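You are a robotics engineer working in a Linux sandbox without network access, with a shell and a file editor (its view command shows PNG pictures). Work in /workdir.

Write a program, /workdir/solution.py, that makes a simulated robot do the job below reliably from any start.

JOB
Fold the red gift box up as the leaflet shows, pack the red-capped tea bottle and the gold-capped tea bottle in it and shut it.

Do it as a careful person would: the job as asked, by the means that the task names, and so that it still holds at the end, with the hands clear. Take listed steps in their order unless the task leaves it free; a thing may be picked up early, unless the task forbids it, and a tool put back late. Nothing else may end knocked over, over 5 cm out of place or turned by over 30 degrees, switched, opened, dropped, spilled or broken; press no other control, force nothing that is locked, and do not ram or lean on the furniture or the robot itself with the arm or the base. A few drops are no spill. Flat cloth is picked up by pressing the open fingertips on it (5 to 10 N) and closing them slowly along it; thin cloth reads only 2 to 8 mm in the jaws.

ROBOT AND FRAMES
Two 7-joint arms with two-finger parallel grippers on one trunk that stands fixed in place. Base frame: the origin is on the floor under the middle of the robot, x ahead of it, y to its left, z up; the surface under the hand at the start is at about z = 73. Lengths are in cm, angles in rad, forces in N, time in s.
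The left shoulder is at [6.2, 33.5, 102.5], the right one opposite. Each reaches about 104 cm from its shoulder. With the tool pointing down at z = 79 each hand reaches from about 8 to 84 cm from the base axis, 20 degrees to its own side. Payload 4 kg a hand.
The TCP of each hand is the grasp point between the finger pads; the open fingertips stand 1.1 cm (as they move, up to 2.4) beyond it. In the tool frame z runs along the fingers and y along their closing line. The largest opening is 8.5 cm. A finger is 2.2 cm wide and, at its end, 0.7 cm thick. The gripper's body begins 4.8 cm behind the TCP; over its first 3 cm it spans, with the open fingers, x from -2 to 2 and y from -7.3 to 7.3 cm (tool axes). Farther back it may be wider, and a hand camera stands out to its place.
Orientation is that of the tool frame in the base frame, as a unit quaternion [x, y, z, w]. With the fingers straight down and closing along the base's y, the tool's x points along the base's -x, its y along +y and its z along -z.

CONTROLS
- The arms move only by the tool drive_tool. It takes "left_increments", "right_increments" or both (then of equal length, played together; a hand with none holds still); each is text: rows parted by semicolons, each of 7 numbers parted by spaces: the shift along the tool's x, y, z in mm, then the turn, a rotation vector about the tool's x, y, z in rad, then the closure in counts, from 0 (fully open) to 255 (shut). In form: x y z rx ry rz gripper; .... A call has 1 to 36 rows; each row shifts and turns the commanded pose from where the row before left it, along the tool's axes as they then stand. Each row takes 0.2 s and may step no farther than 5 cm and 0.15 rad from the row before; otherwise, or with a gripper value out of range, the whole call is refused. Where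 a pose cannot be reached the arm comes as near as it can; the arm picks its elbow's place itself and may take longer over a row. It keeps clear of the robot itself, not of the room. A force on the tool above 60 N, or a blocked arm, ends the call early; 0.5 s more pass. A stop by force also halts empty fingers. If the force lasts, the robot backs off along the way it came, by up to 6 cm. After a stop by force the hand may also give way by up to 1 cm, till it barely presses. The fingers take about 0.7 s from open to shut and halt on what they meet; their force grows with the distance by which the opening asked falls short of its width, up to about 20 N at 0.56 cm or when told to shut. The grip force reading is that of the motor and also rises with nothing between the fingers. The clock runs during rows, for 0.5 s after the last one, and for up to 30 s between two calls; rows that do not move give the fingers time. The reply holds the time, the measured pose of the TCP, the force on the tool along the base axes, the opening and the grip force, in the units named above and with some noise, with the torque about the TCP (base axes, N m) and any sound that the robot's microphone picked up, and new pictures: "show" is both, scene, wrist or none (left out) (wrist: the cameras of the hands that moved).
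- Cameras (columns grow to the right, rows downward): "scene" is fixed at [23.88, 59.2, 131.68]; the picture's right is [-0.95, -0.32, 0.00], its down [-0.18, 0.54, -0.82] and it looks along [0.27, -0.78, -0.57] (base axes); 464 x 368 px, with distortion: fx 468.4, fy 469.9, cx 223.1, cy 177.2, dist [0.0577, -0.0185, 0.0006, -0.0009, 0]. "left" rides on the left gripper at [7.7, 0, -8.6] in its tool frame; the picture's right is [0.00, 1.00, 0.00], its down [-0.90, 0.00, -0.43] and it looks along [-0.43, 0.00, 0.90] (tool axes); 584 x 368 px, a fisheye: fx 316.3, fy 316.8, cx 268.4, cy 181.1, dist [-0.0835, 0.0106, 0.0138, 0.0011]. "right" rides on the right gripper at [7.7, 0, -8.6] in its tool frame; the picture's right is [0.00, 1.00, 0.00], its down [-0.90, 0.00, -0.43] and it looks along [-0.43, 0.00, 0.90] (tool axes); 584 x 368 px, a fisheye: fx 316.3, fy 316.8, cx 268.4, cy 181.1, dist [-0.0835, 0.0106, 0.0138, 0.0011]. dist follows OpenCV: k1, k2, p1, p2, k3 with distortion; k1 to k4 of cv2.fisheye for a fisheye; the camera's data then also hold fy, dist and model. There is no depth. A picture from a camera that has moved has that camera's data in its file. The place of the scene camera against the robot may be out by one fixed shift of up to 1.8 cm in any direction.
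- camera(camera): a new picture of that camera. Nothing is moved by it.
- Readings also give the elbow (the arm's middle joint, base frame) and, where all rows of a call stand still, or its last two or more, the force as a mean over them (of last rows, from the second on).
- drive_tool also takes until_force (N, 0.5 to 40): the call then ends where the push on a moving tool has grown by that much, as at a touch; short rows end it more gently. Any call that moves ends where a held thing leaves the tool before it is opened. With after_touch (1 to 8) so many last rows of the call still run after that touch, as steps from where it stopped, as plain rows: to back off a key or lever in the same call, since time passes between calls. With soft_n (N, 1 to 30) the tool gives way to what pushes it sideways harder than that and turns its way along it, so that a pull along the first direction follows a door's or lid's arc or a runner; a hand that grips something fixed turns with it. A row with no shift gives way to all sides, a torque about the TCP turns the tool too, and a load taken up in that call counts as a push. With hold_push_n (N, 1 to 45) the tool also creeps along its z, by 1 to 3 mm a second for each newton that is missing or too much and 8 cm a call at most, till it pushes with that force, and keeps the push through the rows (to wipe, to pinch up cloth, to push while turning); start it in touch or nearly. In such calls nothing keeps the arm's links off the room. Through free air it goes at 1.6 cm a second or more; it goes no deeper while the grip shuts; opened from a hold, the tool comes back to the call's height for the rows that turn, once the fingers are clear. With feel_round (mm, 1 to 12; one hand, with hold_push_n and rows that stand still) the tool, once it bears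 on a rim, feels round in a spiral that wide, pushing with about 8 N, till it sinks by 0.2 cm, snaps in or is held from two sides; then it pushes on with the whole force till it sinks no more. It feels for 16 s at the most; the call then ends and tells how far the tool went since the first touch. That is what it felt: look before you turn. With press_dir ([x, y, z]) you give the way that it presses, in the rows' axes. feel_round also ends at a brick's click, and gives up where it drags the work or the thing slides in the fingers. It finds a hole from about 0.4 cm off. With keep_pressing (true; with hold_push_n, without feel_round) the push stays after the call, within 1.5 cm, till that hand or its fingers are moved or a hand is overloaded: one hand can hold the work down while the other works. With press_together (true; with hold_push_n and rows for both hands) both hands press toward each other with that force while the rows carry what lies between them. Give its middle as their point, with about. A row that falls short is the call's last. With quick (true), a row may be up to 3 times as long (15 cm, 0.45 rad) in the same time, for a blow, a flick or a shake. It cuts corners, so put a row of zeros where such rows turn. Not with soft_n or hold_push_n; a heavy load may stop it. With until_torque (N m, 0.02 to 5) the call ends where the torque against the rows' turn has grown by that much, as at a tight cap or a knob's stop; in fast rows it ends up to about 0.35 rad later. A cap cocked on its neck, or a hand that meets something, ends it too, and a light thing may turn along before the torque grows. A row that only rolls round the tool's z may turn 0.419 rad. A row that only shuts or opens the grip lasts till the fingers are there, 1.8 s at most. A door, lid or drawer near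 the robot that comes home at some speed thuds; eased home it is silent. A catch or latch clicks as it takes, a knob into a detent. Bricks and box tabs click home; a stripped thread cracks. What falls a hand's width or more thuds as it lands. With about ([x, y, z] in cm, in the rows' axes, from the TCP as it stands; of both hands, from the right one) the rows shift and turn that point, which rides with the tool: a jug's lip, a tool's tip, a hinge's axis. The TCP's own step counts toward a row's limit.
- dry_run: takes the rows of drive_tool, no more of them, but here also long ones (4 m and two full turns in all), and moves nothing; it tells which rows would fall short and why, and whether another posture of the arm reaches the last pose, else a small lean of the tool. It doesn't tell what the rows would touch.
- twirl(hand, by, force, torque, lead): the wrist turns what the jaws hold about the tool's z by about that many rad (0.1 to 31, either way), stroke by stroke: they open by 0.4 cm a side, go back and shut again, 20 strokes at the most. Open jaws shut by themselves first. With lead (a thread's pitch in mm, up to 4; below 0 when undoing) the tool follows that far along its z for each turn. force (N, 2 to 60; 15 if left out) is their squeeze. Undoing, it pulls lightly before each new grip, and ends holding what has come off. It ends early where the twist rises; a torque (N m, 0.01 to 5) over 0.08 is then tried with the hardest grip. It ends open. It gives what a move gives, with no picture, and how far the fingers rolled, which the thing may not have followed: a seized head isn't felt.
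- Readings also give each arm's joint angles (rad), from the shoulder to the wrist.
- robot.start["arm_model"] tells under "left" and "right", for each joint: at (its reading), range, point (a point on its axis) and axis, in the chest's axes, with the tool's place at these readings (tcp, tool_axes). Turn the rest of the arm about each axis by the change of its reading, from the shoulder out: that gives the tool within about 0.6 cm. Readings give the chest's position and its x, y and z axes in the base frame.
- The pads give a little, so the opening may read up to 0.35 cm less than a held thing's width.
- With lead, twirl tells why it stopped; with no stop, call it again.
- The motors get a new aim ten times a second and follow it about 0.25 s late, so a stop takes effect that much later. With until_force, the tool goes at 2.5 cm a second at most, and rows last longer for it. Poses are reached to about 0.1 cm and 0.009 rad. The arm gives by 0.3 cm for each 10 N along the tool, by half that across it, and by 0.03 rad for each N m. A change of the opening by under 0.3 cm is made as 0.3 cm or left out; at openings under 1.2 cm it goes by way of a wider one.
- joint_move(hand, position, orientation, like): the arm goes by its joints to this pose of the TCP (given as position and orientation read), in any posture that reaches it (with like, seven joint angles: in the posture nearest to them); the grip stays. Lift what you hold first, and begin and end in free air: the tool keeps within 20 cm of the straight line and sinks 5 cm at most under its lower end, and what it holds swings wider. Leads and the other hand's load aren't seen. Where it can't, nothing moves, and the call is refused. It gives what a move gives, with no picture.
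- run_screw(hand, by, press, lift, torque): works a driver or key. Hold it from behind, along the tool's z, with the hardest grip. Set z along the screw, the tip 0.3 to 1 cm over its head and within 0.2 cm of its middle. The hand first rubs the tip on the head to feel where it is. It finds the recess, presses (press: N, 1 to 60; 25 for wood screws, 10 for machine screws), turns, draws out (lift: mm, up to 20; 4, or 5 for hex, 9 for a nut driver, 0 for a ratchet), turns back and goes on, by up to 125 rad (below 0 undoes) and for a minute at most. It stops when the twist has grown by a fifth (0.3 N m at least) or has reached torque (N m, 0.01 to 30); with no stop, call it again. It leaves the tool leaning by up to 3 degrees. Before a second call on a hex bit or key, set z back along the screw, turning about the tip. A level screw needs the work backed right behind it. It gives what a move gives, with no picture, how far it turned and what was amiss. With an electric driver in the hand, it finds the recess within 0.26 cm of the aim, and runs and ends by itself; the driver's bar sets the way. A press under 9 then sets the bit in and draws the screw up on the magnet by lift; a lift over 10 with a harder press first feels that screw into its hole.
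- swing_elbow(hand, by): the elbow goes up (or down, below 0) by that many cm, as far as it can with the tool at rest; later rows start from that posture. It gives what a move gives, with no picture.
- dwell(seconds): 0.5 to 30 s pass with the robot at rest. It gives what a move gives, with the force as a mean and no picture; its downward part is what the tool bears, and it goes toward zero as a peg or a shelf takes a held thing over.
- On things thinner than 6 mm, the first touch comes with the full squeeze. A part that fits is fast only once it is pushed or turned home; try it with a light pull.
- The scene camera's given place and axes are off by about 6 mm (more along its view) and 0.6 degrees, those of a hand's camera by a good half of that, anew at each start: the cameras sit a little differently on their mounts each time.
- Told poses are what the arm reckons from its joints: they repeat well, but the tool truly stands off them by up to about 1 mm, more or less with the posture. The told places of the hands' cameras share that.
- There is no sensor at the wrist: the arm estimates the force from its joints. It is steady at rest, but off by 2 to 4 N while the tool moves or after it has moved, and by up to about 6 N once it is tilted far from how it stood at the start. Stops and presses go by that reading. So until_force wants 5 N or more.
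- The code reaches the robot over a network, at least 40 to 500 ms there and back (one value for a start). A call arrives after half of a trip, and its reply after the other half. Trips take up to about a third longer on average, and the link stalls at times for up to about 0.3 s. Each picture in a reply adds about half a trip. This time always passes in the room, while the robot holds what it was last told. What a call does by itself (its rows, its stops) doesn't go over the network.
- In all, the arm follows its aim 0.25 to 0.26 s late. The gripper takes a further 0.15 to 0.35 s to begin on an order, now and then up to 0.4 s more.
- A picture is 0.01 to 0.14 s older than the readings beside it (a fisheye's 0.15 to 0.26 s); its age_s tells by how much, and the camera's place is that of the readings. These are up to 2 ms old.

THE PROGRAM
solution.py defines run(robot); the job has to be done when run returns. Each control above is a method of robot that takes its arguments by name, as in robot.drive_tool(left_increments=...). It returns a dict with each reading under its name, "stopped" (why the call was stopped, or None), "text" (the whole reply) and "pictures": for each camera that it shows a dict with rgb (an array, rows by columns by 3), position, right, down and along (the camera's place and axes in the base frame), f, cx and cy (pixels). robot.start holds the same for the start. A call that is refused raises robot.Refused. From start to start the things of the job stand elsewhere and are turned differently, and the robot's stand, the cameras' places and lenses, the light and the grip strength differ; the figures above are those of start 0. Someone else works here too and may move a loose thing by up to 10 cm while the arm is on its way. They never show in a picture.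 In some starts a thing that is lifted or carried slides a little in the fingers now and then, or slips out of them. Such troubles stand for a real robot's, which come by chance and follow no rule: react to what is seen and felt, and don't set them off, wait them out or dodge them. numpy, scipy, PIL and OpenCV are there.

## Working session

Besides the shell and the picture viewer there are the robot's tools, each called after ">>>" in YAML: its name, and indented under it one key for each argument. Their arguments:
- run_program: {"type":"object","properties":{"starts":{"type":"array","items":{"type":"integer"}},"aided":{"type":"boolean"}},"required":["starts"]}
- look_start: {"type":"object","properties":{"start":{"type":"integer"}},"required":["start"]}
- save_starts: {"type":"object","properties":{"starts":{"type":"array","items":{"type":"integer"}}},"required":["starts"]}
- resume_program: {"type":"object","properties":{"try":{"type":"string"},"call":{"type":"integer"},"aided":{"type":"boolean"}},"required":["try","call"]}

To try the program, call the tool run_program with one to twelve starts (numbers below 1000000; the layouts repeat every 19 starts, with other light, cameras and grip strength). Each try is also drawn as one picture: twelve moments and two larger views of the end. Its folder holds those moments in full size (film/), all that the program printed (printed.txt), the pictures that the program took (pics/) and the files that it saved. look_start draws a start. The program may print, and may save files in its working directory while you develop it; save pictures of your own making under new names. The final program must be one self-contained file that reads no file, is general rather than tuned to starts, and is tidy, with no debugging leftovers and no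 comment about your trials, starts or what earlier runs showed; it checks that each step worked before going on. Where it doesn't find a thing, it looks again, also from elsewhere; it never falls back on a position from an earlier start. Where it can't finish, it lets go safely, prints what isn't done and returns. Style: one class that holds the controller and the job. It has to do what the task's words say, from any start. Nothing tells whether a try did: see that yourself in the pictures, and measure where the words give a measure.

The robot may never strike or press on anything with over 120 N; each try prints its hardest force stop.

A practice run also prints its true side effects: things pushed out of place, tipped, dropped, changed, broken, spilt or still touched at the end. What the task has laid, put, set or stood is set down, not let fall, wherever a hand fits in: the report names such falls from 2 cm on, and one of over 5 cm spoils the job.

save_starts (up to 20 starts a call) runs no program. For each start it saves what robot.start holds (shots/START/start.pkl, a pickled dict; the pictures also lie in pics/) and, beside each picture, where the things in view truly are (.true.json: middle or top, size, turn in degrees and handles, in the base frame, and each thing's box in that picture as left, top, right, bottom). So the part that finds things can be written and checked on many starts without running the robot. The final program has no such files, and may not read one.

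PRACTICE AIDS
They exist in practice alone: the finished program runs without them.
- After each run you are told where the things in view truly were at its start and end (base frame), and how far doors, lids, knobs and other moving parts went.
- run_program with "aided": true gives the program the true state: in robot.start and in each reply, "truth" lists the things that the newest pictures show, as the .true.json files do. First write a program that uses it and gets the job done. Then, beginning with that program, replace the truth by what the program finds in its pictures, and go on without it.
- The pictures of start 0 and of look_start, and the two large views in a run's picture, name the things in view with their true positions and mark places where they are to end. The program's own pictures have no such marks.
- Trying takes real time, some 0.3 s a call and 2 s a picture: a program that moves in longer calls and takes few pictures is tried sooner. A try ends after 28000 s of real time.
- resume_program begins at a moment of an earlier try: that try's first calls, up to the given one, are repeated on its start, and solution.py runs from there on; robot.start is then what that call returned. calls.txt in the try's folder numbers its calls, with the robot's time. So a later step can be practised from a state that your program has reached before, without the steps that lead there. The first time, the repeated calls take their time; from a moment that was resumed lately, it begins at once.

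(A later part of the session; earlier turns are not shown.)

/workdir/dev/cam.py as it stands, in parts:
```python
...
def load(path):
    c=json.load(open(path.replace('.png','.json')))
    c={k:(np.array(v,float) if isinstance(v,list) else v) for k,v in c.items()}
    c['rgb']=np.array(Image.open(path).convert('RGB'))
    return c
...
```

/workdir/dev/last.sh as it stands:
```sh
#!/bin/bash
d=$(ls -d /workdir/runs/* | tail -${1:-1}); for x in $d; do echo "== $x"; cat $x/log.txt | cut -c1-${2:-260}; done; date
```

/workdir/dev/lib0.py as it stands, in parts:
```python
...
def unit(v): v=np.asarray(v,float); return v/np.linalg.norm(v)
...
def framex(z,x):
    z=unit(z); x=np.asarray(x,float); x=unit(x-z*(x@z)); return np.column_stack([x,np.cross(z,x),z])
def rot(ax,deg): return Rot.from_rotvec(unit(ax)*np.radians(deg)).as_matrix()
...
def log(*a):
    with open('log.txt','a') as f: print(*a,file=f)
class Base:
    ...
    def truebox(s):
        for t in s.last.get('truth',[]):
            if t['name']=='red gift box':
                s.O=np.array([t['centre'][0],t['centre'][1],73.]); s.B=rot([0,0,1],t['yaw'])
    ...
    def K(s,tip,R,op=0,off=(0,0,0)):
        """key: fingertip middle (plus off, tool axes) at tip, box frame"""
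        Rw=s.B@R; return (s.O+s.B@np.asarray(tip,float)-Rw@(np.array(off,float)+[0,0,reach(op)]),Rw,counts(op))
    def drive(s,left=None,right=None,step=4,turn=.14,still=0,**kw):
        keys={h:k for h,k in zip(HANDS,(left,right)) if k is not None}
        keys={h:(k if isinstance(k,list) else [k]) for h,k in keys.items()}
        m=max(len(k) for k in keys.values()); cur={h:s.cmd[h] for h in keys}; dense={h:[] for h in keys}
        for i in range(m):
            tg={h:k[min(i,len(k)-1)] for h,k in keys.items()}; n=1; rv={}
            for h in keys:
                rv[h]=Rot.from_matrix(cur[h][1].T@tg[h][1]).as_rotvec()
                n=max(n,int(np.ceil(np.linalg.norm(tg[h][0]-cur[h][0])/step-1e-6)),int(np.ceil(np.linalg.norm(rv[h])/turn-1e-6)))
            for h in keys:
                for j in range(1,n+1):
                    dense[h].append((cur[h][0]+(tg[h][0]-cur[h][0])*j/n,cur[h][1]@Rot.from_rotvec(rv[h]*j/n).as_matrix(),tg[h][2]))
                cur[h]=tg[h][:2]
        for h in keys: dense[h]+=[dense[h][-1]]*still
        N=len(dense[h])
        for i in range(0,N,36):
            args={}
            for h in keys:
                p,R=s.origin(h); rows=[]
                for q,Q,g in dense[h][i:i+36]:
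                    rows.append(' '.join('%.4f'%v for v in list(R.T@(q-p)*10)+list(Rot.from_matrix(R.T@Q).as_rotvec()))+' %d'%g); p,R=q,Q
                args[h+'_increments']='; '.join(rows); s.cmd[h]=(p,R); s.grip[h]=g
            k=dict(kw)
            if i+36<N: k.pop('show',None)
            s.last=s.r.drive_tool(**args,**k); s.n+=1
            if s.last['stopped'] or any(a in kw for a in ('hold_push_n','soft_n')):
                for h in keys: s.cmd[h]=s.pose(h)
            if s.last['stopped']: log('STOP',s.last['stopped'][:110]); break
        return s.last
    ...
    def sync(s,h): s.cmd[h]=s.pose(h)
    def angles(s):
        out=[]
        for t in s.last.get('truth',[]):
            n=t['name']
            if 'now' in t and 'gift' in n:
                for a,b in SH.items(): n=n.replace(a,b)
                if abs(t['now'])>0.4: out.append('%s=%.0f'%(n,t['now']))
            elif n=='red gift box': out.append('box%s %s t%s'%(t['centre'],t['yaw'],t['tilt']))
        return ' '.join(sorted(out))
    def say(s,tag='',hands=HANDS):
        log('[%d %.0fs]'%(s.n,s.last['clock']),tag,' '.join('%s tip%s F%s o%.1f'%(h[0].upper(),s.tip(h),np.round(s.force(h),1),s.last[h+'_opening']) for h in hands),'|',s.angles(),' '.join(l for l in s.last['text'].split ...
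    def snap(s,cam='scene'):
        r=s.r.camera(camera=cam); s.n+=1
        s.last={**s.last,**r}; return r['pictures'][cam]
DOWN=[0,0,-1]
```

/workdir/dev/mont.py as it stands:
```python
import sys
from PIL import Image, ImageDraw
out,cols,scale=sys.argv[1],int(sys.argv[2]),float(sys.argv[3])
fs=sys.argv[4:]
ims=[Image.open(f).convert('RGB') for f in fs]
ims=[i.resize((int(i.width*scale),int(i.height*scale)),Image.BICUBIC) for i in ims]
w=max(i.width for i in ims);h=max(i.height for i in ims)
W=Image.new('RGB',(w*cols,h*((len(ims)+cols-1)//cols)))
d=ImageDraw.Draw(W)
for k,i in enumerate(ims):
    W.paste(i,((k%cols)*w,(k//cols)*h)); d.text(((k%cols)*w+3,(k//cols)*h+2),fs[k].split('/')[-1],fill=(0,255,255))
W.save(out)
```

```bash
cd /workdir; cat dev/lib0.py > solution.py; cat >> solution.py <<'E'
def run(robot):
    b=Base(robot); b.truebox()
    Rl=framex(rot([0,1,0],-25)@DOWN,[0,-1,0]); Rr=framex(DOWN,[0,-1,0])
    b.drive(left=[b.K([-40,0,30],Rl),b.K([-5,2,20],Rl)],right=b.K([20,-14.5,25],Rr))
    b.drive(left=b.K([-1,0,2],Rl),right=[b.K([7,-15.5,15],Rr),b.K([7,-15.5,2],Rr)],still=2,show='scene'); b.say('above')
    b.drive(left=[b.K([-1,0,.5],Rl),b.K([-1,0,-1.1],Rl)],right=b.K([7,-15.5,.3],Rr),still=2,step=.3); b.say('press')
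    for push in (.6,1.1):
        z=.0
        b.drive(right=[b.K([7,-15.5,1],Rr),b.K([7,-15.5,z],Rr),b.K([7,-14.7,z],Rr)],still=2,step=.5); b.say('edge')
        b.drive(right=b.K([7,-14.55+push,z],Rr),still=2,step=.3); b.say('push%.1f'%push)
        L=6.75-push
        arc=lambda a:b.K([7,-6.7-1.1-L*np.cos(np.radians(a)),z+6.7*np.sin(np.radians(a))],Rr)
        for A in ([3,6,9,12],[15,20,25]):
            b.drive(right=[arc(a) for a in A],still=2,step=.5); b.say('arc%d'%A[-1],['right'])
        b.drive(right=b.K([7,-15.5,3],Rr),still=2); b.say('away')
    # drag to the edge
    b.drive(left=b.K([-1,0,1],Rl),right=b.K([7,-15.5,8],Rr),still=1); b.truebox()
    Rl=framex(DOWN,[0,-1,0])
    b.drive(left=b.K([0,8,2],Rl,8.52),right=b.K([20,-15.5,12],Rr),still=3)
    b.drive(left=b.K([0,8,0.05],Rl,8.52),still=2,step=.5); b.say('press')
    b.drive(left=b.K([0,0,0.05],Rl,8.52),still=2,step=1); b.say('drag')
    b.drive(left=b.K([0,0,3],Rl,8.52),still=2,step=1); b.say('drag'); b.truebox()
    Rl=framex(rot([0,1,0],-25)@DOWN,[0,1,0])
    Rl=framex(rot([1,0,0],-15)@rot([0,1,0],-25)@DOWN,[-1,0,0])
    b.drive(left=b.K([-4,2,3],Rl),still=3)
    b.drive(left=b.K([-4,2,-.4],Rl),still=2,step=.5); b.say('press')
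    Rr=framex(rot([1,0,0],45)@DOWN,[0,-1,0])
    b.drive(right=[b.K([5,-17,8],Rr),b.K([5,-16,-2],Rr),b.K([5,-11,-2],Rr)],still=2,step=2,show='scene'); b.say('under')
    arc=lambda a:b.K(np.array([5,-6.7,.15])+rot([1,0,0],-a)@[0,-5,-1.5],Rr)
    for a in [0,3,6,10,15,20,30,0,45,0,60,20,75,90,45,110,60,130,70]:
        b.drive(right=arc(a),still=3,step=1); b.say('arc%d'%a,['right'])
    b.snap()
E
```

```text
(no output)
```

>>> run_program:
  starts: [2]
  aided: true

```text
start 2: the program ran to its end; ended at 85 s after 41 calls; force stops 0; side effects: gift box is still touched; picture: runs/005_start2/film.png
truly, at the start (base frame, cm): red gift box middle [46.3, 5.5, 73.1], turned -88.0 degrees; red-capped tea bottle middle [64.8, 30.3, 80.3], turned 122.0 degrees; red gift box inside top [46.7, 5.5, 73.3], turned -88.0 degrees; gold-capped tea bottle middle [43.6, -25.8, 80.3], turned -37.0 degrees; gold bottle cap middle [43.6, -25.8, 87.2], turned -37.0 degrees; red tasting sign middle [42.0, 67.0, 77.4], turned -90.0 degrees; tap button middle [36.5, 68.7, 74.8], turned -90.0 degrees; tap collar middle [36.8, 75.0, 74.5], turned -90.0 degrees; drying board middle [39.0, 75.5, 74.2], turned -90.0 degrees; ice tube middle [51.0, 66.5, 76.3], turned -90.0 degrees; tap plunger middle [36.8, 86.5, 76.7], turned -90.0 degrees; red gift box right inner wall middle [46.9, -14.9, 73.1], turned to 0.0 degrees (shut 90.0, open 0.0); red gift box right wall top middle [46.8, -11.2, 73.1], turned to 0.0 degrees (shut 90.0, open 0.0); red gift box right outer wall middle [46.6, -7.5, 73.1], turned to 0.0 degrees (shut 90.0, open 0.0); red gift box right back ear middle [56.5, -6.6, 73.1], turned to 0.0 degrees (shut 90.0, open 0.0); ice tube cap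 middle [59.5, 66.5, 73.8], turned -90.0 degrees
truly, at the end (base frame, cm): red gift box middle [41.6, 5.2, 73.1], turned -87.0 degrees; red-capped tea bottle middle [64.8, 30.3, 80.3], turned 122.0 degrees; red gift box inside top [42.0, 5.3, 73.3], turned -87.0 degrees; gold-capped tea bottle middle [43.6, -25.8, 80.3], turned -37.0 degrees; red gift box left outer wall middle [41.0, 18.2, 73.1], turned to 0.0 degrees (shut 90.0, open 0.0); red gift box back wall middle [51.7, 5.8, 73.1], turned to 0.0 degrees (shut 90.0, open 0.0); red gift box left back ear middle [50.9, 18.0, 73.2], turned to 0.1 degrees (shut 90.0, open 0.0); red gift box front wall middle [31.6, 4.7, 73.2], turned to 0.4 degrees (shut 90.0, open 0.0); red gift box left wall top middle [40.8, 21.9, 73.2], turned to -0.0 degrees (shut 90.0, open 0.0); red gift box right front ear middle [32.3, -7.6, 73.2], turned to 0.0 degrees (shut 90.0, open 0.0); red gift box left front ear middle [31.1, 17.1, 73.2], turned to 0.0 degrees (shut 90.0, open 0.0); red gift box left inner wall middle [40.6, 25.5, 73.2], turned to -0.0 degrees (shut 90.0, open 0.0); red gift box lid middle [61.5, 6.2, 73.1], turned to -0.0 degrees (shut 90.0, open 0.0); red gift box right outer wall middle [42.3, -7.7, 73.1], turned to -0.0 degrees (shut 90.0, open 0.0); red gift box left lid wing middle [61.1, 17.3, 73.2], turned to 0.0 degrees (shut 90.0, open 0.0); red gift box right back ear middle [52.1, -6.6, 73.2], turned to 0.1 degrees (shut 90.0, open 0.0)
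truly, parts that move: red gift box right inner wall turns from 90 (shut) to 0 (open) degrees: 0 at the start, 0 to 0 on the way, 0 at the end; red gift box right wall top turns from 90 (shut) to 0 (open) degrees: 0 at the start, 0 to 0 on the way, 0 at the end; red gift box right outer wall turns from 90 (shut) to 0 (open) degrees: 0 at the start, 0 to 0 on the way, -0 at the end; red gift box right back ear turns from 90 (shut) to 0 (open) degrees: 0 at the start, 0 to 0.1 on the way, 0.1 at the end; red gift box left outer wall turns from 90 (shut) to 0 (open) degrees: 0 at the start, 0 to 0 on the way, 0 at the end; red gift box back wall turns from 90 (shut) to 0 (open) degrees: -0 at the start, -0 to -0 on the way, 0 at the end; red gift box left back ear turns from 90 (shut) to 0 (open) degrees: 0 at the start, 0 to 0.1 on the way, 0.1 at the end; red gift box left wall top turns from 90 (shut) to 0 (open) degrees: 0 at the start, 0 to 0 on the way, -0 at the end
```

```bash
/workdir/dev/last.sh
```

```text
== /workdir/runs/005_start2
[2 7s] above L tip[-0.99  0.03  1.95] F[-0.2  0.2 -0.1] o0.0 R tip[  7.09 -15.49   1.97] F[ 1.7 -0.3 -0.6] o0.0 | box[46.3, 5.5, 73.1] -88.0 t0 
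[3 10s] press L tip[-0.99  0.01  0.29] F[-4.3 -4.  31.8] o0.0 R tip[  7.04 -15.5    0.3 ] F[ 0.2  0.7 -1.8] o0.0 | box[46.3, 5.4, 73.1] -88.0 t0 
[4 13s] edge L tip[-0.99  0.02  0.29] F[-4.3 -3.9 31.8] o0.0 R tip[  7.04 -14.71   0.01] F[ 0.1 -0.  -0.9] o0.0 | box[46.3, 5.4, 73.1] -88.0 t0 
[5 14s] push0.6 L tip[-1.02  0.13  0.31] F[-4.2 -3.9 30.3] o0.0 R tip[  7.11 -14.39   0.05] F[ 0.7 -6.5  0.4] o0.0 | box[46.4, 5.5, 73.1] -88.0 t0 
[6 16s] arc12 R tip[  7.08 -13.8    1.42] F[ 0.3 -0.2 -1.6] o0.0 | box[46.5, 5.5, 73.1] -88.0 t0 fwall=1 
[7 18s] arc25 R tip[  7.05 -13.42   2.86] F[ 1.9 -0.2 -1.8] o0.0 | box[46.5, 5.5, 73.1] -88.0 t0 fwall=1 
[8 19s] away L tip[-1.02  0.18  0.31] F[-4.8 -3.4 30. ] o0.0 R tip[  7.09 -15.45   3.08] F[ 0.7 -1.4 -2. ] o0.0 | box[46.5, 5.5, 73.1] -88.0 t0 fwall=1 
[9 22s] edge L tip[-1.01  0.18  0.31] F[-4.6 -3.2 29.9] o0.0 R tip[  7.02 -14.7    0.01] F[ 1.9 -0.7  0. ] o0.0 | box[46.5, 5.5, 73.1] -88.0 t0 fwall=1 
[10 24s] push1.1 L tip[-1.01  0.37  0.29] F[-4.4 -0.8 27.8] o0.0 R tip[  7.11 -13.98  -0.06] F[ 1.3 -8.7  2.1] o0.0 | box[46.7, 5.5, 73.1] -87.0 t0 
[11 26s] arc12 R tip[  7.04 -13.32   1.43] F[ 0.8 -1.3 -1.5] o0.0 | box[46.8, 5.5, 73.1] -87.0 t0 
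[12 28s] arc25 R tip[  7.02 -12.98   2.84] F[ 0.9 -1.1 -1.7] o0.0 | box[46.8, 5.5, 73.1] -87.0 t0 
[13 29s] away L tip[-1.01  0.4   0.29] F[-4.  -0.7 27.1] o0.0 R tip[  7.04 -15.56   3.  ] F[ 1.3  0.3 -1.2] o0.0 | box[46.8, 5.5, 73.1] -87.0 t0 
[16 34s] press L tip[0.04 8.07 0.25] F[ 0.2 -1.6  6.6] o8.6 R tip[ 20.04 -15.5   11.98] F[-0.5 -1.1 -2.2] o0.0 | box[46.7, 5.5, 73.2] -87.0 t0 
[17 37s] drag L tip[0.02 0.25 0.25] F[0.4 3.9 4.8] o8.5 R tip[ 20.05 -15.51  11.98] F[-0.6 -0.7 -2.2] o0.0 | box[41.6, 5.3, 73.1] -87.0 t0 
[18 39s] drag L tip[-0.01  0.01  2.93] F[-0.1 -0.3 -2.4] o8.5 R tip[ 20.04 -15.49  11.98] F[-0.4 -0.9 -2.1] o0.0 | box[41.6, 5.3, 73.2] -87.0 t0 
[20 45s] press L tip[-3.98  1.98  0.69] F[-3.7 -3.8 27.6] o0.0 R tip[ 20.11 -10.53  11.99] F[-0.6 -1.2 -2.2] o0.0 | box[41.6, 5.3, 73.1] -87.0 t0 
[21 49s] under L tip[-3.98  1.98  0.69] F[-3.6 -3.7 27.5] o0.0 R tip[  5.07 -16.14  -0.09] F[ 2.6 -2.2  2.2] o0.0 | box[41.6, 5.3, 73.1] -87.0 t0 
[22 50s] arc0 R tip[  5.11 -16.92   0.6 ] F[ 0.8 -0.2 -0.7] o0.0 | box[41.6, 5.3, 73.1] -87.0 t0 
[23 52s] arc3 R tip[  5.09 -16.95   0.9 ] F[ 1.1 -0.6 -1.7] o0.0 | box[41.6, 5.3, 73.1] -87.0 t0 
[24 53s] arc6 R tip[  5.09 -17.01   1.14] F[ 1.6 -0.9 -2. ] o0.0 | box[41.6, 5.3, 73.1] -87.0 t0 
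[25 54s] arc10 R tip[  5.06 -17.12   1.53] F[ 1.5 -1.5 -1.9] o0.0 | box[41.6, 5.3, 73.1] -87.0 t0 
[26 56s] arc15 R tip[  5.05 -17.13   1.94] F[ 0.3 -0.2 -2.3] o0.0 | box[41.6, 5.3, 73.1] -87.0 t0 
[27 57s] arc20 R tip[  5.06 -17.11   2.41] F[ 0.5 -2.1 -2.8] o0.0 | box[41.6, 5.3, 73.1] -87.0 t0 
[28 59s] arc30 R tip[  5.09 -17.     3.3 ] F[-0.8 -1.6 -2.3] o0.0 | box[41.6, 5.3, 73.1] -87.0 t0 
[29 60s] arc0 R tip[  5.12 -16.93   0.57] F[1.5 0.1 0.9] o0.0 | box[41.6, 5.3, 73.1] -87.0 t0 
[30 63s] arc45 R tip[  5.07 -16.49   4.57] F[ 1.  -1.4 -1.9] o0.0 | box[41.6, 5.3, 73.1] -87.0 t0 
[31 65s] arc0 R tip[  5.1  -16.89   0.61] F[ 1.2 -0.4  1.3] o0.0 | box[41.6, 5.3, 73.1] -87.0 t0 
[32 67s] arc60 R tip[  5.1  -15.71   5.67] F[ 0.6 -0.6 -3.6] o0.0 | box[41.6, 5.3, 73.1] -87.0 t0 
[33 69s] arc20 R tip[  5.07 -17.1    2.41] F[ 1.8  0.  -0.4] o0.0 | box[41.6, 5.3, 73.1] -87.0 t0 
[34 71s] arc75 R tip[  5.11 -14.7    6.56] F[ 0.8 -1.1 -1.3] o0.0 | box[41.6, 5.3, 73.1] -87.0 t0 
[35 73s] arc90 R tip[  5.08 -13.45   7.14] F[ 1.9 -2.9 -0.3] o0.0 | box[41.6, 5.3, 73.1] -87.0 t0 
[36 75s] arc45 R tip[  5.12 -16.55   4.57] F[0.3 0.6 1.1] o0.0 | box[41.6, 5.3, 73.1] -87.0 t0 
[37 77s] arc110 R tip[  5.11 -11.61   7.37] F[ 1.4 -1.  -1.6] o0.0 | box[41.6, 5.3, 73.1] -87.0 t0 
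[38 80s] arc60 R tip[  5.09 -15.76   5.71] F[1.7 0.3 2. ] o0.0 | box[41.6, 5.3, 73.1] -87.0 t0 
[39 82s] arc130 R tip[ 5.12 -9.9   6.95] F[ 1.9 -2.6 -1.2] o0.0 | box[41.6, 5.3, 73.1] -87.0 t0 
[40 84s] arc70 R tip[  5.04 -15.06   6.27] F[1.3 1.2 0.2] o0.0 | box[41.6, 5.2, 73.1] -87.0 t0 
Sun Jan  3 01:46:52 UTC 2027
```

```bash
cd /workdir; ls runs/005_start2/pics; python3 dev/mont.py pics/m1.png 2 1.5 $(ls runs/005_start2/pics/*scene.png | tail -2)
```

```text
000_left.json
000_left.png
000_right.json
000_right.png
000_scene.json
000_scene.png
002_scene.json
002_scene.png
027_scene.json
027_scene.png
052_scene.json
052_scene.png
```

View /workdir/pics/m1.png

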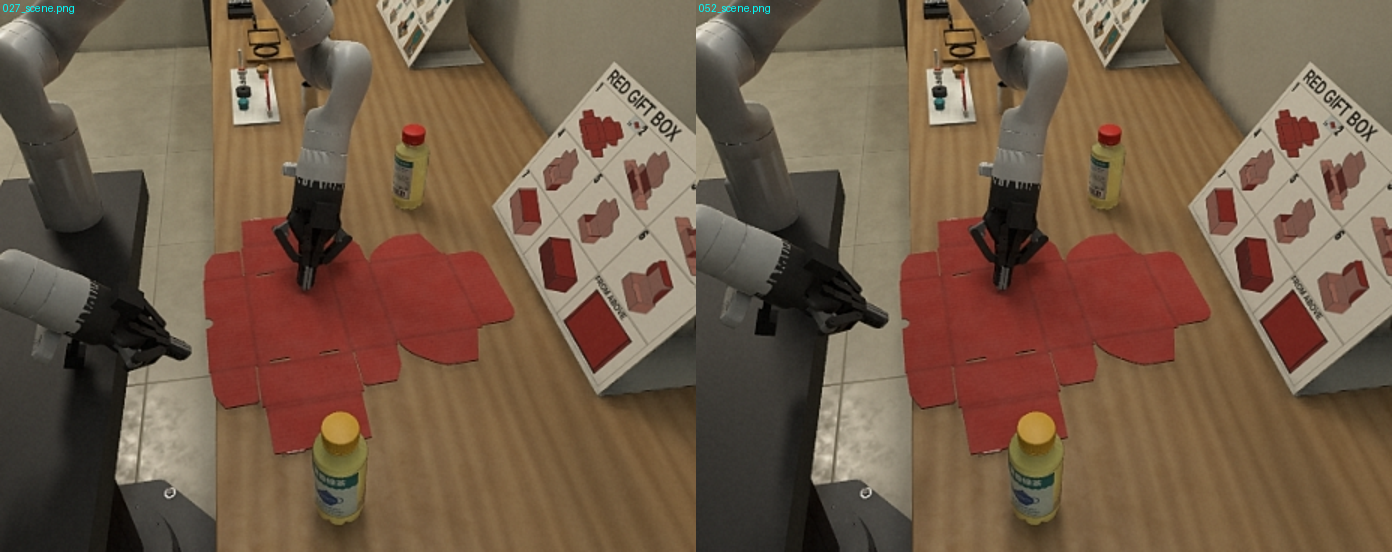

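```bash
cd /workdir; python3 - <<'E'
s=open('dev/lib0.py').read()
s=s.replace("s.last=s.r.drive_tool(**args,**k); s.n+=1","""s.last=s.r.drive_tool(**args,**k); s.n+=1
            for l in s.last['text'].split('\\n'):
                if not l.startswith(('left_','right_','clock','chest','left joints allow','right joints allow')): log('   !',l[:250])""")
s=s.replace("if s.last['stopped']: log('STOP',s.last['stopped'][:110]); break","if s.last['stopped']: break")
s=s.replace(""",' '.join(l for l in s.last['text'].split('\\n') if 'sound' in l.lower() or 'hear' in l.lower()))""",")")
s+='''
def H(psi,z=DOWN):
    """tool x heading psi (deg, from +v towards -u), then leaned so that the fingers point along z"""
    R=rot([0,0,1],psi)@framex(DOWN,[0,1,0]); z=unit(z); ax=np.cross(DOWN,z)
    if np.linalg.norm(ax)<1e-9: return R
    return rot(ax,np.degrees(np.arccos(-z[2])))@R
def lean(deg,u,v):
    d=unit([u,v,0]); return d*np.sin(np.radians(deg))+np.array(DOWN)*np.cos(np.radians(deg))
'''
open('dev/lib0.py','w').write(s)
E
cat dev/lib0.py > solution.py; cat >> solution.py <<'E'
def run(robot):
    b=Base(robot); b.truebox()
    b.drive(left=[b.K([-40,0,30],H(90)),b.K([-5,8,20],H(0))],right=[b.K([25,0,30],H(-90)),b.K([25,0,30],H(0))])
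    Rl=H(0)
    b.drive(left=[b.K([0,33.8,20],Rl),b.K([0,34.5,2],Rl),b.K([0,34.5,.05],Rl)],step=2,still=1) if 0 else None
    b.drive(left=b.K([0,8,2],Rl,8.52),still=3,show='scene')
    b.drive(left=b.K([0,8,0.05],Rl,8.52),still=2,step=.5); b.say('press')
    b.drive(left=b.K([0,-3,0.05],Rl,8.52),still=2,step=2); b.say('drag')
    b.drive(left=b.K([0,-3,3],Rl,8.52),still=2,step=1); b.say('drag'); b.truebox()
    Rl=H(0,lean(25,1,0))
    b.drive(left=b.K([-4,2,3],Rl),still=3)
    b.drive(left=b.K([-4,2,.2],Rl),still=2,step=.5); b.say('press')
    Rr=H(0,lean(45,0,1))
    b.drive(right=[b.K([7,-17,12],Rr),b.K([7,-15,-2],Rr),b.K([7,-12,-2],Rr)],still=2,step=2,show='scene'); b.say('under')
    arc=lambda a:b.K(np.array([7,-6.7,.15])+rot([1,0,0],-a)@[0,-5.3,-1.5],Rr)
    for a in [0,3,6,10,15,20,30,0,45,0,60,20,75,90,45,110,60,130,70]:
        b.drive(right=arc(a),still=3,step=1); b.say('arc%d'%a,['right'])
    b.snap()
E
```

```text
(no output)
```

>>> run_program:
  starts: [2]
  aided: true

```text
start 2: the program ran to its end; ended at 53 s after 28 calls; force stops 0; side effects: none; picture: runs/006_start2/film.png
truly, at the start (base frame, cm): red gift box middle [46.3, 5.5, 73.1], turned -88.0 degrees; red-capped tea bottle middle [64.8, 30.3, 80.3], turned 122.0 degrees; red gift box inside top [46.7, 5.5, 73.3], turned -88.0 degrees; gold-capped tea bottle middle [43.6, -25.8, 80.3], turned -37.0 degrees; gold bottle cap middle [43.6, -25.8, 87.2], turned -37.0 degrees; red tasting sign middle [42.0, 67.0, 77.4], turned -90.0 degrees; tap button middle [36.5, 68.7, 74.8], turned -90.0 degrees; tap collar middle [36.8, 75.0, 74.5], turned -90.0 degrees; drying board middle [39.0, 75.5, 74.2], turned -90.0 degrees; ice tube middle [51.0, 66.5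, 76.3], turned -90.0 degrees; tap plunger middle [36.8, 86.5, 76.7], turned -90.0 degrees; red gift box right inner wall middle [46.9, -14.9, 73.1], turned to 0.0 degrees (shut 90.0, open 0.0); red gift box right wall top middle [46.8, -11.2, 73.1], turned to 0.0 degrees (shut 90.0, open 0.0); red gift box right outer wall middle [46.6, -7.5, 73.1], turned to 0.0 degrees (shut 90.0, open 0.0); red gift box right back ear middle [56.5, -6.6, 73.1], turned to 0.0 degrees (shut 90.0, open 0.0); ice tube cap middle [59.5, 66.5, 73.8], turned -90.0 degrees
truly, at the end (base frame, cm): red gift box middle [46.3, 5.5, 73.1], turned -88.0 degrees; red-capped tea bottle middle [64.8, 30.3, 80.3], turned 122.0 degrees; red gift box inside top [46.7, 5.5, 73.3], turned -88.0 degrees; gold-capped tea bottle middle [43.6, -25.8, 80.3], turned -37.0 degrees; gold bottle cap middle [43.6, -25.8, 87.2], turned -37.0 degrees; red gift box left inner wall middle [45.7, 25.8, 73.1], turned to 0.0 degrees (shut 90.0, open 0.0); red gift box left wall top middle [45.8, 22.1, 73.1], turned to 0.0 degrees (shut 90.0, open 0.0); red tasting sign middle [42.0, 67.0, 77.4], turned -90.0 degrees; ice tube middle [51.0, 66.5, 76.3], turned -90.0 degrees; red gift box left outer wall middle [45.9, 18.4, 73.1], turned to 0.0 degrees (shut 90.0, open 0.0); tap button middle [36.5, 68.7, 74.8], turned -90.0 degrees; ice tube cap middle [59.5, 66.5, 73.8], turned -90.0 degrees; red gift box left back ear middle [55.8, 18.1, 73.1], turned to 0.0 degrees (shut 90.0, open 0.0); red gift box left front ear middle [36.0, 17.5, 73.1], turned to -0.0 degrees (shut 90.0, open 0.0); red gift box right inner wall middle [46.9, -14.9, 73.1], turned to 0.0 degrees (shut 90.0, open 0.0); tap collar middle [36.8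, 75.0, 74.5], turned -90.0 degrees
truly, parts that move: red gift box right inner wall turns from 90 (shut) to 0 (open) degrees: 0 at the start, 0 to 0 on the way, 0 at the end; red gift box right wall top turns from 90 (shut) to 0 (open) degrees: 0 at the start, 0 to 0 on the way, 0 at the end; red gift box right outer wall turns from 90 (shut) to 0 (open) degrees: 0 at the start, 0 to 0 on the way, 0 at the end; red gift box right back ear turns from 90 (shut) to 0 (open) degrees: 0 at the start, 0 to 0 on the way, 0 at the end; red gift box right front ear turns from 90 (shut) to 0 (open) degrees: -0 at the start, -0 to -0 on the way, -0 at the end; red gift box right lid wing turns from 90 (shut) to 0 (open) degrees: 0 at the start, 0 to 0 on the way, 0 at the end; red gift box left inner wall turns from 90 (shut) to 0 (open) degrees: 0 at the start, 0 to 0 on the way, 0 at the end; red gift box left wall top turns from 90 (shut) to 0 (open) degrees: 0 at the start, 0 to 0 on the way, 0 at the end
```

```bash
/workdir/dev/last.sh; cd /workdir; python3 dev/mont.py pics/m1.png 2 1.5 $(ls $(ls -d runs/* | tail -1)/pics/*scene.png | tail -2)
```

```text
== /workdir/runs/006_start2
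   ! right hand out of reach, approached as far as the arm can: row 10 (row 10: joint 6, 7 at its end (1 is at the shoulder); short by 0.4 cm and 0.07 rad)
[3 7s] press L tip[-45.08   3.73   8.52] F[ 1.2 -0.   0.5] o8.5 R tip[24.2   0.83 28.76] F[ 1.5 -1.2 -1.2] o0.0 | box[46.3, 5.5, 73.1] -88.0 t0
[4 9s] drag L tip[-34.42   6.52   8.57] F[-1.1  0.9 -1. ] o8.5 R tip[24.21  0.83 28.76] F[ 1.5 -1.1 -1.4] o0.0 | box[46.3, 5.5, 73.1] -88.0 t0
[5 11s] drag L tip[-34.46   6.5   11.5 ] F[ 0.3 -0.  -1.4] o8.5 R tip[24.2   0.83 28.76] F[ 1.5 -1.1 -1.2] o0.0 | box[46.3, 5.5, 73.1] -88.0 t0
[7 15s] press L tip[-38.29   1.3    8.68] F[-0.4  0.   0.8] o0.0 R tip[24.2   0.9  28.78] F[ 2.4 -0.6 -1.1] o0.0 | box[46.3, 5.5, 73.1] -88.0 t0
   ! right hand out of reach, approached as far as the arm can: row 1 (row 1: joint 6, 7 at its end (1 is at the shoulder); short by 1.0 cm and 0.035 rad)
[8 16s] under L tip[-38.31   1.33   8.71] F[ 1.  -0.  -0.9] o0.0 R tip[23.86  1.37 28.05] F[ 0.7 -1.3 -0.3] o0.0 | box[46.3, 5.5, 73.1] -88.0 t0
[9 18s] arc0 R tip[24.25  1.18 28.6 ] F[ 0.8 -0.2 -1.2] o0.0 | box[46.3, 5.5, 73.1] -88.0 t0
[10 20s] arc3 R tip[24.36  1.05 28.8 ] F[ 1.5 -0.6 -2. ] o0.0 | box[46.3, 5.5, 73.1] -88.0 t0
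   ! right hand out of reach, approached as far as the arm can: row 1 (row 1: joint 6, 7 at its end (1 is at the shoulder); short by 0.4 cm and 0.0 rad)
[11 21s] arc6 R tip[24.36  1.05 28.79] F[ 1.4 -0.7 -1.9] o0.0 | box[46.3, 5.5, 73.1] -88.0 t0
[12 23s] arc10 R tip[24.52  0.93 29.13] F[ 0.9 -0.6 -2.2] o0.0 | box[46.3, 5.5, 73.1] -88.0 t0
[13 24s] arc15 R tip[24.78  0.72 29.43] F[ 1.4 -0.4 -1.9] o0.0 | box[46.3, 5.5, 73.1] -88.0 t0
[14 26s] arc20 R tip[25.08  0.56 29.66] F[ 0.7 -0.4 -1.7] o0.0 | box[46.3, 5.5, 73.1] -88.0 t0
   ! right hand out of reach, approached as far as the arm can: row 1 (row 1: joint 6, 7 at its end (1 is at the shoulder); short by 1.0 cm and 0.0 rad)
[15 27s] arc30 R tip[25.08  0.56 29.65] F[ 0.6 -0.4 -1.7] o0.0 | box[46.3, 5.5, 73.1] -88.0 t0
[16 28s] arc0 R tip[23.24  1.21 27.61] F[ 1.6 -0.4  0.4] o0.0 | box[46.3, 5.5, 73.1] -88.0 t0
[17 31s] arc45 R tip[26.29 -0.1  30.18] F[-0.8  0.2 -1.2] o0.0 | box[46.3, 5.5, 73.1] -88.0 t0
[18 33s] arc0 R tip[23.26  1.24 27.63] F[ 1.  -1.2 -1.4] o0.0 | box[46.3, 5.5, 73.1] -88.0 t0
   ! right hand out of reach, approached as far as the arm can: row 6 (row 6: joint 6, 7 at its end (1 is at the shoulder); short by 1.0 cm and 0.0 rad)
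[19 35s] arc60 R tip[26.91 -0.26 29.97] F[ 1.1  1.8 -1.6] o0.0 | box[46.3, 5.5, 73.1] -88.0 t0
[20 37s] arc20 R tip[23.58  0.94 28.62] F[ 3.1 -0.7 -0.6] o0.0 | box[46.3, 5.5, 73.1] -88.0 t0
[21 39s] arc75 R tip[28.22 -0.78 29.81] F[-0.2  0.9 -2.6] o0.0 | box[46.3, 5.5, 73.1] -88.0 t0
[22 41s] arc90 R tip[29.49 -1.29 29.32] F[-0.8  1.2 -0.8] o0.0 | box[46.3, 5.5, 73.1] -88.0 t0
[23 43s] arc45 R tip[25.54  0.17 29.73] F[ 2.  -1.1 -2.5] o0.0 | box[46.3, 5.5, 73.1] -88.0 t0
[24 46s] arc110 R tip[30.86 -1.75 28.19] F[-0.2 -1.8 -0.6] o0.0 | box[46.3, 5.5, 73.1] -88.0 t0
[25 48s] arc60 R tip[26.82 -0.25 30.01] F[ 2.  -1.7 -1.7] o0.0 | box[46.3, 5.5, 73.1] -88.0 t0
[26 51s] arc130 R tip[31.83 -2.06 26.53] F[-0.8 -0.2 -0.4] o0.0 | box[46.3, 5.5, 73.1] -88.0 t0
[27 53s] arc70 R tip[27.75 -0.66 29.92] F[ 0.6 -2.  -2.2] o0.0 | box[46.3, 5.5, 73.1] -88.0 t0
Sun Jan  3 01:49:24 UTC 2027
```

View /workdir/pics/m1.png

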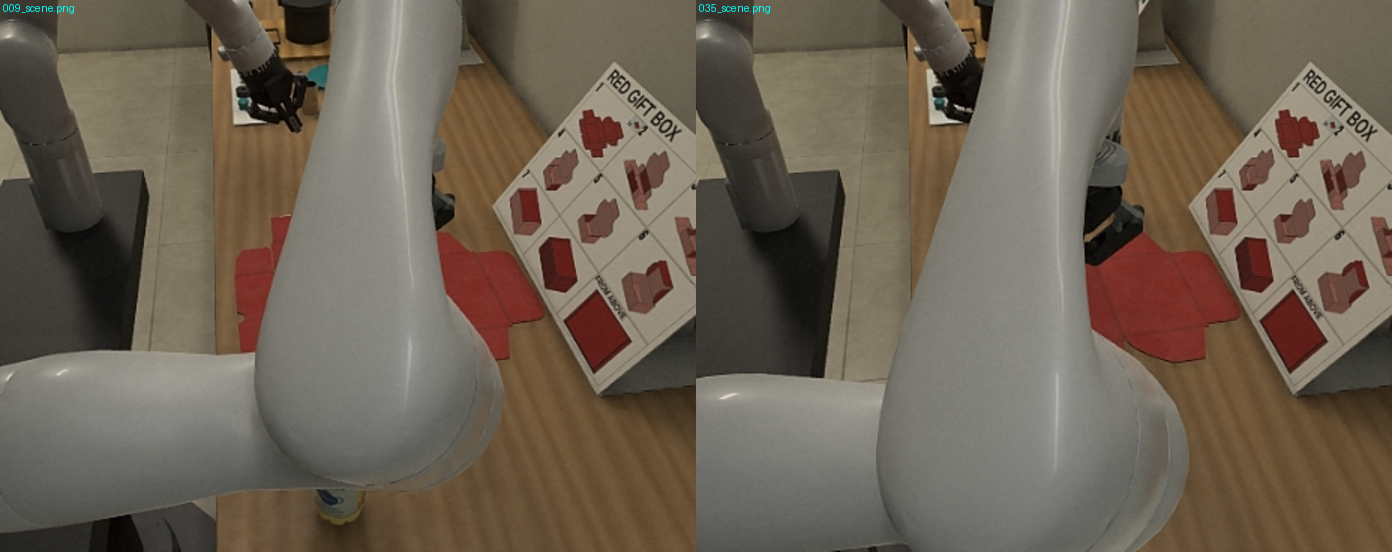

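```bash
cd /workdir; cat > dev/kin.py <<'E'
import numpy as np
from scipy.spatial.transform import Rotation as Rot
def rv2m(a,t):
    x,y,z=a; c,s=np.cos(t),np.sin(t); C=1-c
    return np.array([[c+x*x*C,x*y*C-z*s,x*z*C+y*s],[y*x*C+z*s,c+y*y*C,y*z*C-x*s],[z*x*C-y*s,z*y*C+x*s,c+z*z*C]])
class Arm:
    def __init__(s,start,h):
        m=start['arm_model'][h]; C=np.array(start['chest axes'],float).T; c=np.array(start['chest position'],float)
        s.at=np.array(m['at']); s.rng=np.array(m['range']); s.pt=np.array(m['point'])@C.T+c
        s.ax=np.array(m['axis'])@C.T; s.ax/=np.linalg.norm(s.ax,axis=1,keepdims=True)
        s.tcp=C@np.array(m['tcp'])+c; s.R=Rot.from_matrix(C@np.array(m['tool_axes']).T).as_matrix()
    def fk(s,q):
        R=np.eye(3); t=np.zeros(3); P=[];A=[]
        for i in range(7):
            P.append(R@s.pt[i]+t); A.append(R@s.ax[i])
            M=rv2m(s.ax[i],q[i]-s.at[i]); t=t+R@(s.pt[i]-M@s.pt[i]); R=R@M
        return R@s.tcp+t,R@s.R,np.array(P),np.array(A)
    def ik(s,p,R,q0,pref=None,it=60,k=.1):
        q=np.array(q0,float)
        for _ in range(it):
            a,Ra,P,A=s.fk(q); e=np.r_[(p-a)/20,Rot.from_matrix(R@Ra.T).as_rotvec()]
            J=np.vstack([np.cross(A,a-P).T/20,A.T]); Ji=J.T@np.linalg.inv(J@J.T+1e-3*np.eye(6))
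            d=Ji@e
            if pref is not None: d+=(np.eye(7)-np.linalg.pinv(J)@J)@(pref-q)*k
            d*=min(1,.3/max(1e-9,np.abs(d).max())); q=np.clip(q+d,s.rng[:,0],s.rng[:,1])
            if np.abs(d).max()<1e-4: break
        a,Ra,P,A=s.fk(q)
        return q,np.linalg.norm(p-a)+20*Rot.from_matrix(R@Ra.T).magnitude()
E
python3 - <<'E'
import pickle,numpy as np,sys
sys.path.insert(0,'dev'); from kin import *
np.set_printoptions(precision=2,suppress=True,linewidth=200)
for i in range(19):
    s=pickle.load(open(f'shots/{i}/start.pkl','rb'))
    print(i,s['chest position'],np.array(s['left_position']),np.array(s['left_joint angles']),np.array(s['right_position']),np.array(s['right_joint angles']),s['left_opening'])
for h in ['left','right']:
    a=Arm(s,h); p,R,P,A=a.fk(np.zeros(7)); print(p,R,P,A,sep='\n')
E
```

```text
0 [0.0, -0.01, 102.47] [ 45.34   7.63 104.61] [ 0.37  0.41 -0.31  1.36  0.13  1.39  2.46] [ 50.35 -37.36 102.08] [ 0.5   0.43  0.9   1.53 -0.35  1.34 -2.7 ] 8.52
1 [0.01, -0.0, 102.49] [ 47.65  26.11 102.91] [-0.26  0.35 -0.58  1.55  0.19  1.3   2.79] [ 48.36 -24.9  102.18] [-0.43  0.47 -0.94  1.53  0.39  1.34  2.59] 8.51
2 [0.01, -0.01, 102.48] [37.39 68.27 96.19] [-0.94  0.46 -0.14  1.54  0.07  1.14 -2.35] [ 52.   -15.7  100.01] [-0.02  0.55 -0.65  1.38  0.33  1.32  2.51] 8.51
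3 [-0.02, 0.01, 102.5] [52.36 32.18 98.02] [ 0.68  0.59  1.09  1.56 -0.53  1.32 -2.66] [ 43.65 -61.56  99.81] [-0.72  0.43 -0.1   1.46  0.04  1.25 -2.53] 8.53
4 [-0.01, -0.02, 102.5] [50.65 19.63 98.86] [-0.18  0.53 -0.75  1.49  0.37  1.26  2.53] [ 49.05 -23.43 101.63] [-0.45  0.56 -1.08  1.51  0.5   1.37  2.47] 8.53
5 [-0.01, 0.01, 102.48] [ 51.08  18.53 100.7 ] [-0.11  0.51 -0.68  1.43  0.33  1.32  2.55] [ 56.2  -26.42  97.39] [-0.38  0.7  -0.95  1.37  0.57  1.35  2.57] 8.53
6 [0.0, -0.01, 102.48] [ 44.06  12.95 105.92] [ 0.09  0.35 -0.56  1.45  0.19  1.4   2.48] [ 49.02 -39.11 100.16] [ 0.47  0.42  0.89  1.61 -0.34  1.27 -2.66] 8.52
7 [-0.01, 0.01, 102.47] [ 47.59  26.27 106.45] [-0.5   0.43 -1.01  1.46  0.37  1.45  2.63] [ 51.77 -16.5  100.39] [-0.07  0.55 -0.7   1.38  0.36  1.33  2.5 ] 8.52
8 [0.01, -0.01, 102.48] [ 49.66  22.09 101.85] [-0.15  0.42 -0.58  1.49  0.24  1.3   2.68] [ 50.56 -19.91  97.31] [-0.25  0.58 -0.87  1.52  0.46  1.25  2.46] 8.52
9 [0.01, -0.0, 102.48] [ 48.78  23.91 105.79] [-0.42  0.48 -1.01  1.42  0.41  1.46  2.56] [ 42.15 -63.49  98.23] [-0.57  0.44  0.2   1.5  -0.09  1.2  -2.36] 8.53
10 [0.01, -0.01, 102.48] [ 51.47  25.75 100.67] [-0.43  0.58 -0.99  1.47  0.49  1.35  2.56] [ 52.14 -15.26 103.21] [ 0.    0.53 -0.63  1.29  0.31  1.41  2.53] 8.51
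11 [0.01, -0.01, 102.5] [51.51 17.51 97.64] [-0.12  0.57 -0.73  1.46  0.39  1.25  2.48] [ 39.42 -66.38 103.96] [-0.48  0.42  0.48  1.38 -0.19  1.39 -2.19] 8.52
12 [0.01, -0.01, 102.48] [53.93 31.99 99.15] [-0.45  0.57 -0.79  1.44  0.41  1.31  2.77] [ 52.89 -12.47  97.64] [ 0.07  0.61 -0.59  1.35  0.34  1.28  2.46] 8.52
13 [0.0, 0.02, 102.5] [50.16 20.78 99.27] [-0.2   0.5  -0.72  1.51  0.34  1.26  2.57] [ 30.09 -58.12 106.93] [-0.85  0.1  -0.04  1.68  0.01  1.36 -2.33] 8.52
14 [0.01, 0.01, 102.47] [50.   21.44 96.89] [-0.12  0.48 -0.56  1.57  0.27  1.17  2.64] [ 44.56 -10.94 105.85] [ 0.12  0.39 -0.59  1.41  0.21  1.41  2.43] 8.52
15 [-0.01, 0.0, 102.48] [51.76 16.59 99.69] [ 0.04  0.51 -0.48  1.41  0.24  1.28  2.6 ] [ 47.36 -26.62 103.78] [-0.65  0.64 -1.39  1.53  0.63  1.5   2.38] 8.51
16 [-0.02, 0.0, 102.47] [ 44.4   11.93 105.94] [ 0.12  0.36 -0.55  1.42  0.19  1.41  2.47] [ 44.7  -30.88 105.82] [-0.84  0.63 -1.55  1.57  0.62  1.55  2.43] 8.5
17 [-0.0, -0.0, 102.48] [52.22 15.05 97.28] [-0.04  0.6  -0.7   1.41  0.39  1.27  2.45] [ 49.02 -23.46 105.47] [-0.49  0.59 -1.24  1.42  0.55  1.51  2.42] 8.53
18 [-0.01, -0.02, 102.48] [50.12 21.01 99.88] [-0.27  0.53 -0.86  1.5   0.41  1.3   2.51] [ 48.23 -25.17 107.18] [-0.56  0.56 -1.26  1.41  0.53  1.54  2.47] 8.52
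[  5.97  32.85 206.94]
[[-1.  0. -0.]
 [-0. -1.  0.]
 [-0.  0.  1.]]
[[  5.98  32.98  89.64]
 [  5.97  33.52 102.48]
 [  5.98  34.15 123.52]
 [  5.98  33.52 144.56]
 [  5.97  32.88 165.4 ]
 [  5.98  32.86 175.99]
 [  5.98  32.84 192.73]]
[[ 0.  0. -1.]
 [-0.  1.  0.]
 [-0. -0.  1.]
 [-0.  1.  0.]
 [-0. -0.  1.]
 [-0.  1.  0.]
 [-0.  0.  1.]]
[  6.01 -32.89 206.94]
[[-1.  0. -0.]
 [-0. -1. -0.]
 [-0. -0.  1.]]
[[  6.   -33.02  89.64]
 [  6.01 -33.56 102.48]
 [  6.01 -34.19 123.52]
 [  6.01 -33.56 144.55]
 [  6.01 -32.91 165.39]
 [  6.01 -32.9  175.99]
 [  6.01 -32.88 192.74]]
[[ 0.  0.  1.]
 [-0.  1.  0.]
 [-0.  0. -1.]
 [-0.  1.  0.]
 [ 0.  0. -1.]
 [-0.  1.  0.]
 [ 0.  0. -1.]]
```

```bash
cd /workdir; python3 - <<'E'
s=open('dev/lib0.py').read()
s=s.replace("if s.last['stopped']: break","""if 'out of reach' in s.last['text']: s.say('ABORT'); s.joints(); raise SystemError('reach')
            if s.last['stopped']: break""")
s=s.replace("    def angles(s):","""    def joints(s): log('   joints',s.last['left_joint angles'],s.last['right_joint angles'],s.last['left_elbow'],s.last['right_elbow'])
    def home(s):
        for h,sg in (('left',1),('right',-1)):
            R=framex(DOWN,[1,0,0]); p=np.array([45,30*sg,105.])
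            s.last=s.r.joint_move(hand=h,position=list(p),orientation=list(Rot.from_matrix(R).as_quat()),like=[-.2,.4,-.4,1.5,.15,1.3,-.5]); s.n+=1
            s.cmd[h]=(p,R); s.say('home',[h])
        s.joints()
    def angles(s):""")
open('dev/lib0.py','w').write(s)
E
cat dev/lib0.py > solution.py; cat >> solution.py <<'E'
def run(robot):
    b=Base(robot); b.truebox(); b.home()
    Rl=H(0)
    b.drive(left=[b.K([0,8,20],Rl,8.52),b.K([0,8,2],Rl,8.52)],still=3,show='scene')
    b.drive(left=b.K([0,8,0.05],Rl,8.52),still=2,step=.5); b.say('press')
    b.drive(left=b.K([0,-3,0.05],Rl,8.52),still=2,step=2); b.say('drag')
    b.drive(left=b.K([0,-3,3],Rl,8.52),still=2,step=1); b.say('drag'); b.truebox()
    Rl=H(0,lean(25,1,0))
    b.drive(left=b.K([-4,2,3],Rl),still=3)
    b.drive(left=b.K([-4,2,.2],Rl),still=2,step=.5); b.say('press')
    Rr=H(0,lean(45,0,1))
    b.drive(right=[b.K([7,-17,12],Rr),b.K([7,-15,-2],Rr),b.K([7,-12,-2],Rr)],still=2,step=2,show='scene'); b.say('under'); b.joints()
    arc=lambda a:b.K(np.array([7,-6.7,.15])+rot([1,0,0],-a)@[0,-5.3,-1.5],Rr)
    for a in [0,3,6,10,15,20,30,0,45,0,60,20,75,90,45,110,60,130,70]:
        b.drive(right=arc(a),still=3,step=1); b.say('arc%d'%a,['right'])
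    b.snap()
E
```

```text
(no output)
```

>>> run_program:
  starts: [2]
  aided: true

```text
start 2: the program crashed; ended at 37 s after 9 calls; force stops 0; side effects: gift box is still touched; picture: runs/007_start2/film.png
truly, at the start (base frame, cm): red gift box middle [46.3, 5.5, 73.1], turned -88.0 degrees; red-capped tea bottle middle [64.8, 30.3, 80.3], turned 122.0 degrees; red gift box inside top [46.7, 5.5, 73.3], turned -88.0 degrees; gold-capped tea bottle middle [43.6, -25.8, 80.3], turned -37.0 degrees; gold bottle cap middle [43.6, -25.8, 87.2], turned -37.0 degrees; red tasting sign middle [42.0, 67.0, 77.4], turned -90.0 degrees; tap button middle [36.5, 68.7, 74.8], turned -90.0 degrees; tap collar middle [36.8, 75.0, 74.5], turned -90.0 degrees; drying board middle [39.0, 75.5, 74.2], turned -90.0 degrees; ice tube middle [51.0, 66.5, 76.3], turned -90.0 degrees; tap plunger middle [36.8, 86.5, 76.7], turned -90.0 degrees; red gift box right inner wall middle [46.9, -14.9, 73.1], turned to 0.0 degrees (shut 90.0, open 0.0); red gift box right wall top middle [46.8, -11.2, 73.1], turned to 0.0 degrees (shut 90.0, open 0.0); red gift box right outer wall middle [46.6, -7.5, 73.1], turned to 0.0 degrees (shut 90.0, open 0.0); red gift box right back ear middle [56.5, -6.6, 73.1], turned to 0.0 degrees (shut 90.0, open 0.0); ice tube cap middle [59.5, 66.5, 73.8], turned -90.0 degrees
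truly, at the end (base frame, cm): red gift box middle [40.7, 5.2, 73.1], turned -88.0 degrees; red-capped tea bottle middle [64.8, 30.3, 80.3], turned 122.0 degrees; red gift box inside top [41.1, 5.2, 73.3], turned -88.0 degrees; gold-capped tea bottle middle [43.6, -25.8, 80.3], turned -37.0 degrees; red gift box left outer wall middle [40.2, 18.2, 73.1], turned to 0.0 degrees (shut 90.0, open 0.0); red gift box back wall middle [50.8, 5.6, 73.1], turned to 0.0 degrees (shut 90.0, open 0.0); red gift box left back ear middle [50.1, 17.9, 73.2], turned to 0.0 degrees (shut 90.0, open 0.0); red gift box left wall top middle [40.0, 21.8, 73.1], turned to -0.0 degrees (shut 90.0, open 0.0); red gift box right front ear middle [31.3, -7.5, 73.2], turned to 0.0 degrees (shut 90.0, open 0.0); red gift box front wall middle [30.7, 4.8, 73.2], turned to 0.1 degrees (shut 90.0, open 0.0); red gift box left front ear middle [30.3, 17.1, 73.2], turned to 0.0 degrees (shut 90.0, open 0.0); red gift box left inner wall middle [39.9, 25.5, 73.2], turned to 0.0 degrees (shut 90.0, open 0.0); red gift box right outer wall middle [41.2, -7.8, 73.1], turned to -0.0 degrees (shut 90.0, open 0.0); red gift box lid middle [60.6, 6.0, 73.1], turned to -0.0 degrees (shut 90.0, open 0.0); red gift box left lid wing middle [60.3, 17.0, 73.2], turned to 0.0 degrees (shut 90.0, open 0.0); red gift box right back ear middle [51.1, -6.7, 73.2], turned to 0.0 degrees (shut 90.0, open 0.0)
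truly, parts that move: red gift box right inner wall turns from 90 (shut) to 0 (open) degrees: 0 at the start, 0 to 0 on the way, 0 at the end; red gift box right wall top turns from 90 (shut) to 0 (open) degrees: 0 at the start, 0 to 0 on the way, 0 at the end; red gift box right outer wall turns from 90 (shut) to 0 (open) degrees: 0 at the start, 0 to 0 on the way, -0 at the end; red gift box right back ear turns from 90 (shut) to 0 (open) degrees: 0 at the start, 0 to 0 on the way, 0 at the end; red gift box right front ear turns from 90 (shut) to 0 (open) degrees: -0 at the start, -0 to -0 on the way, 0 at the end; red gift box left inner wall turns from 90 (shut) to 0 (open) degrees: 0 at the start, 0 to 0 on the way, 0 at the end; red gift box right lid wing turns from 90 (shut) to 0 (open) degrees: 0 at the start, 0 to 0 on the way, 0 at the end; red gift box left wall top turns from 90 (shut) to 0 (open) degrees: 0 at the start, 0 to 0 on the way, -0 at the end
Traceback (most recent call last):
  File "solution.py", line 111, in run
    b.drive(right=[b.K([7,-17,12],Rr),b.K([7,-15,-2],Rr),b.K([7,-12,-2],Rr)],still=2,step=2,show='scene'); b.say('under'); b.joints()
    ~~~~~~~^^^^^^^^^^^^^^^^^^^^^^^^^^^^^^^^^^^^^^^^^^^^^^^^^^^^^^^^^^^^^^^^^^^^^^^^^^^^^^^^^^^^^^^^^^^^^^
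  File "solution.py", line 65, in drive
    if 'out of reach' in s.last['text']: s.say('ABORT'); s.joints(); raise SystemError('reach')
                                                                     ^^^^^^^^^^^^^^^^^^^^^^^^^^
SystemError: reach
```

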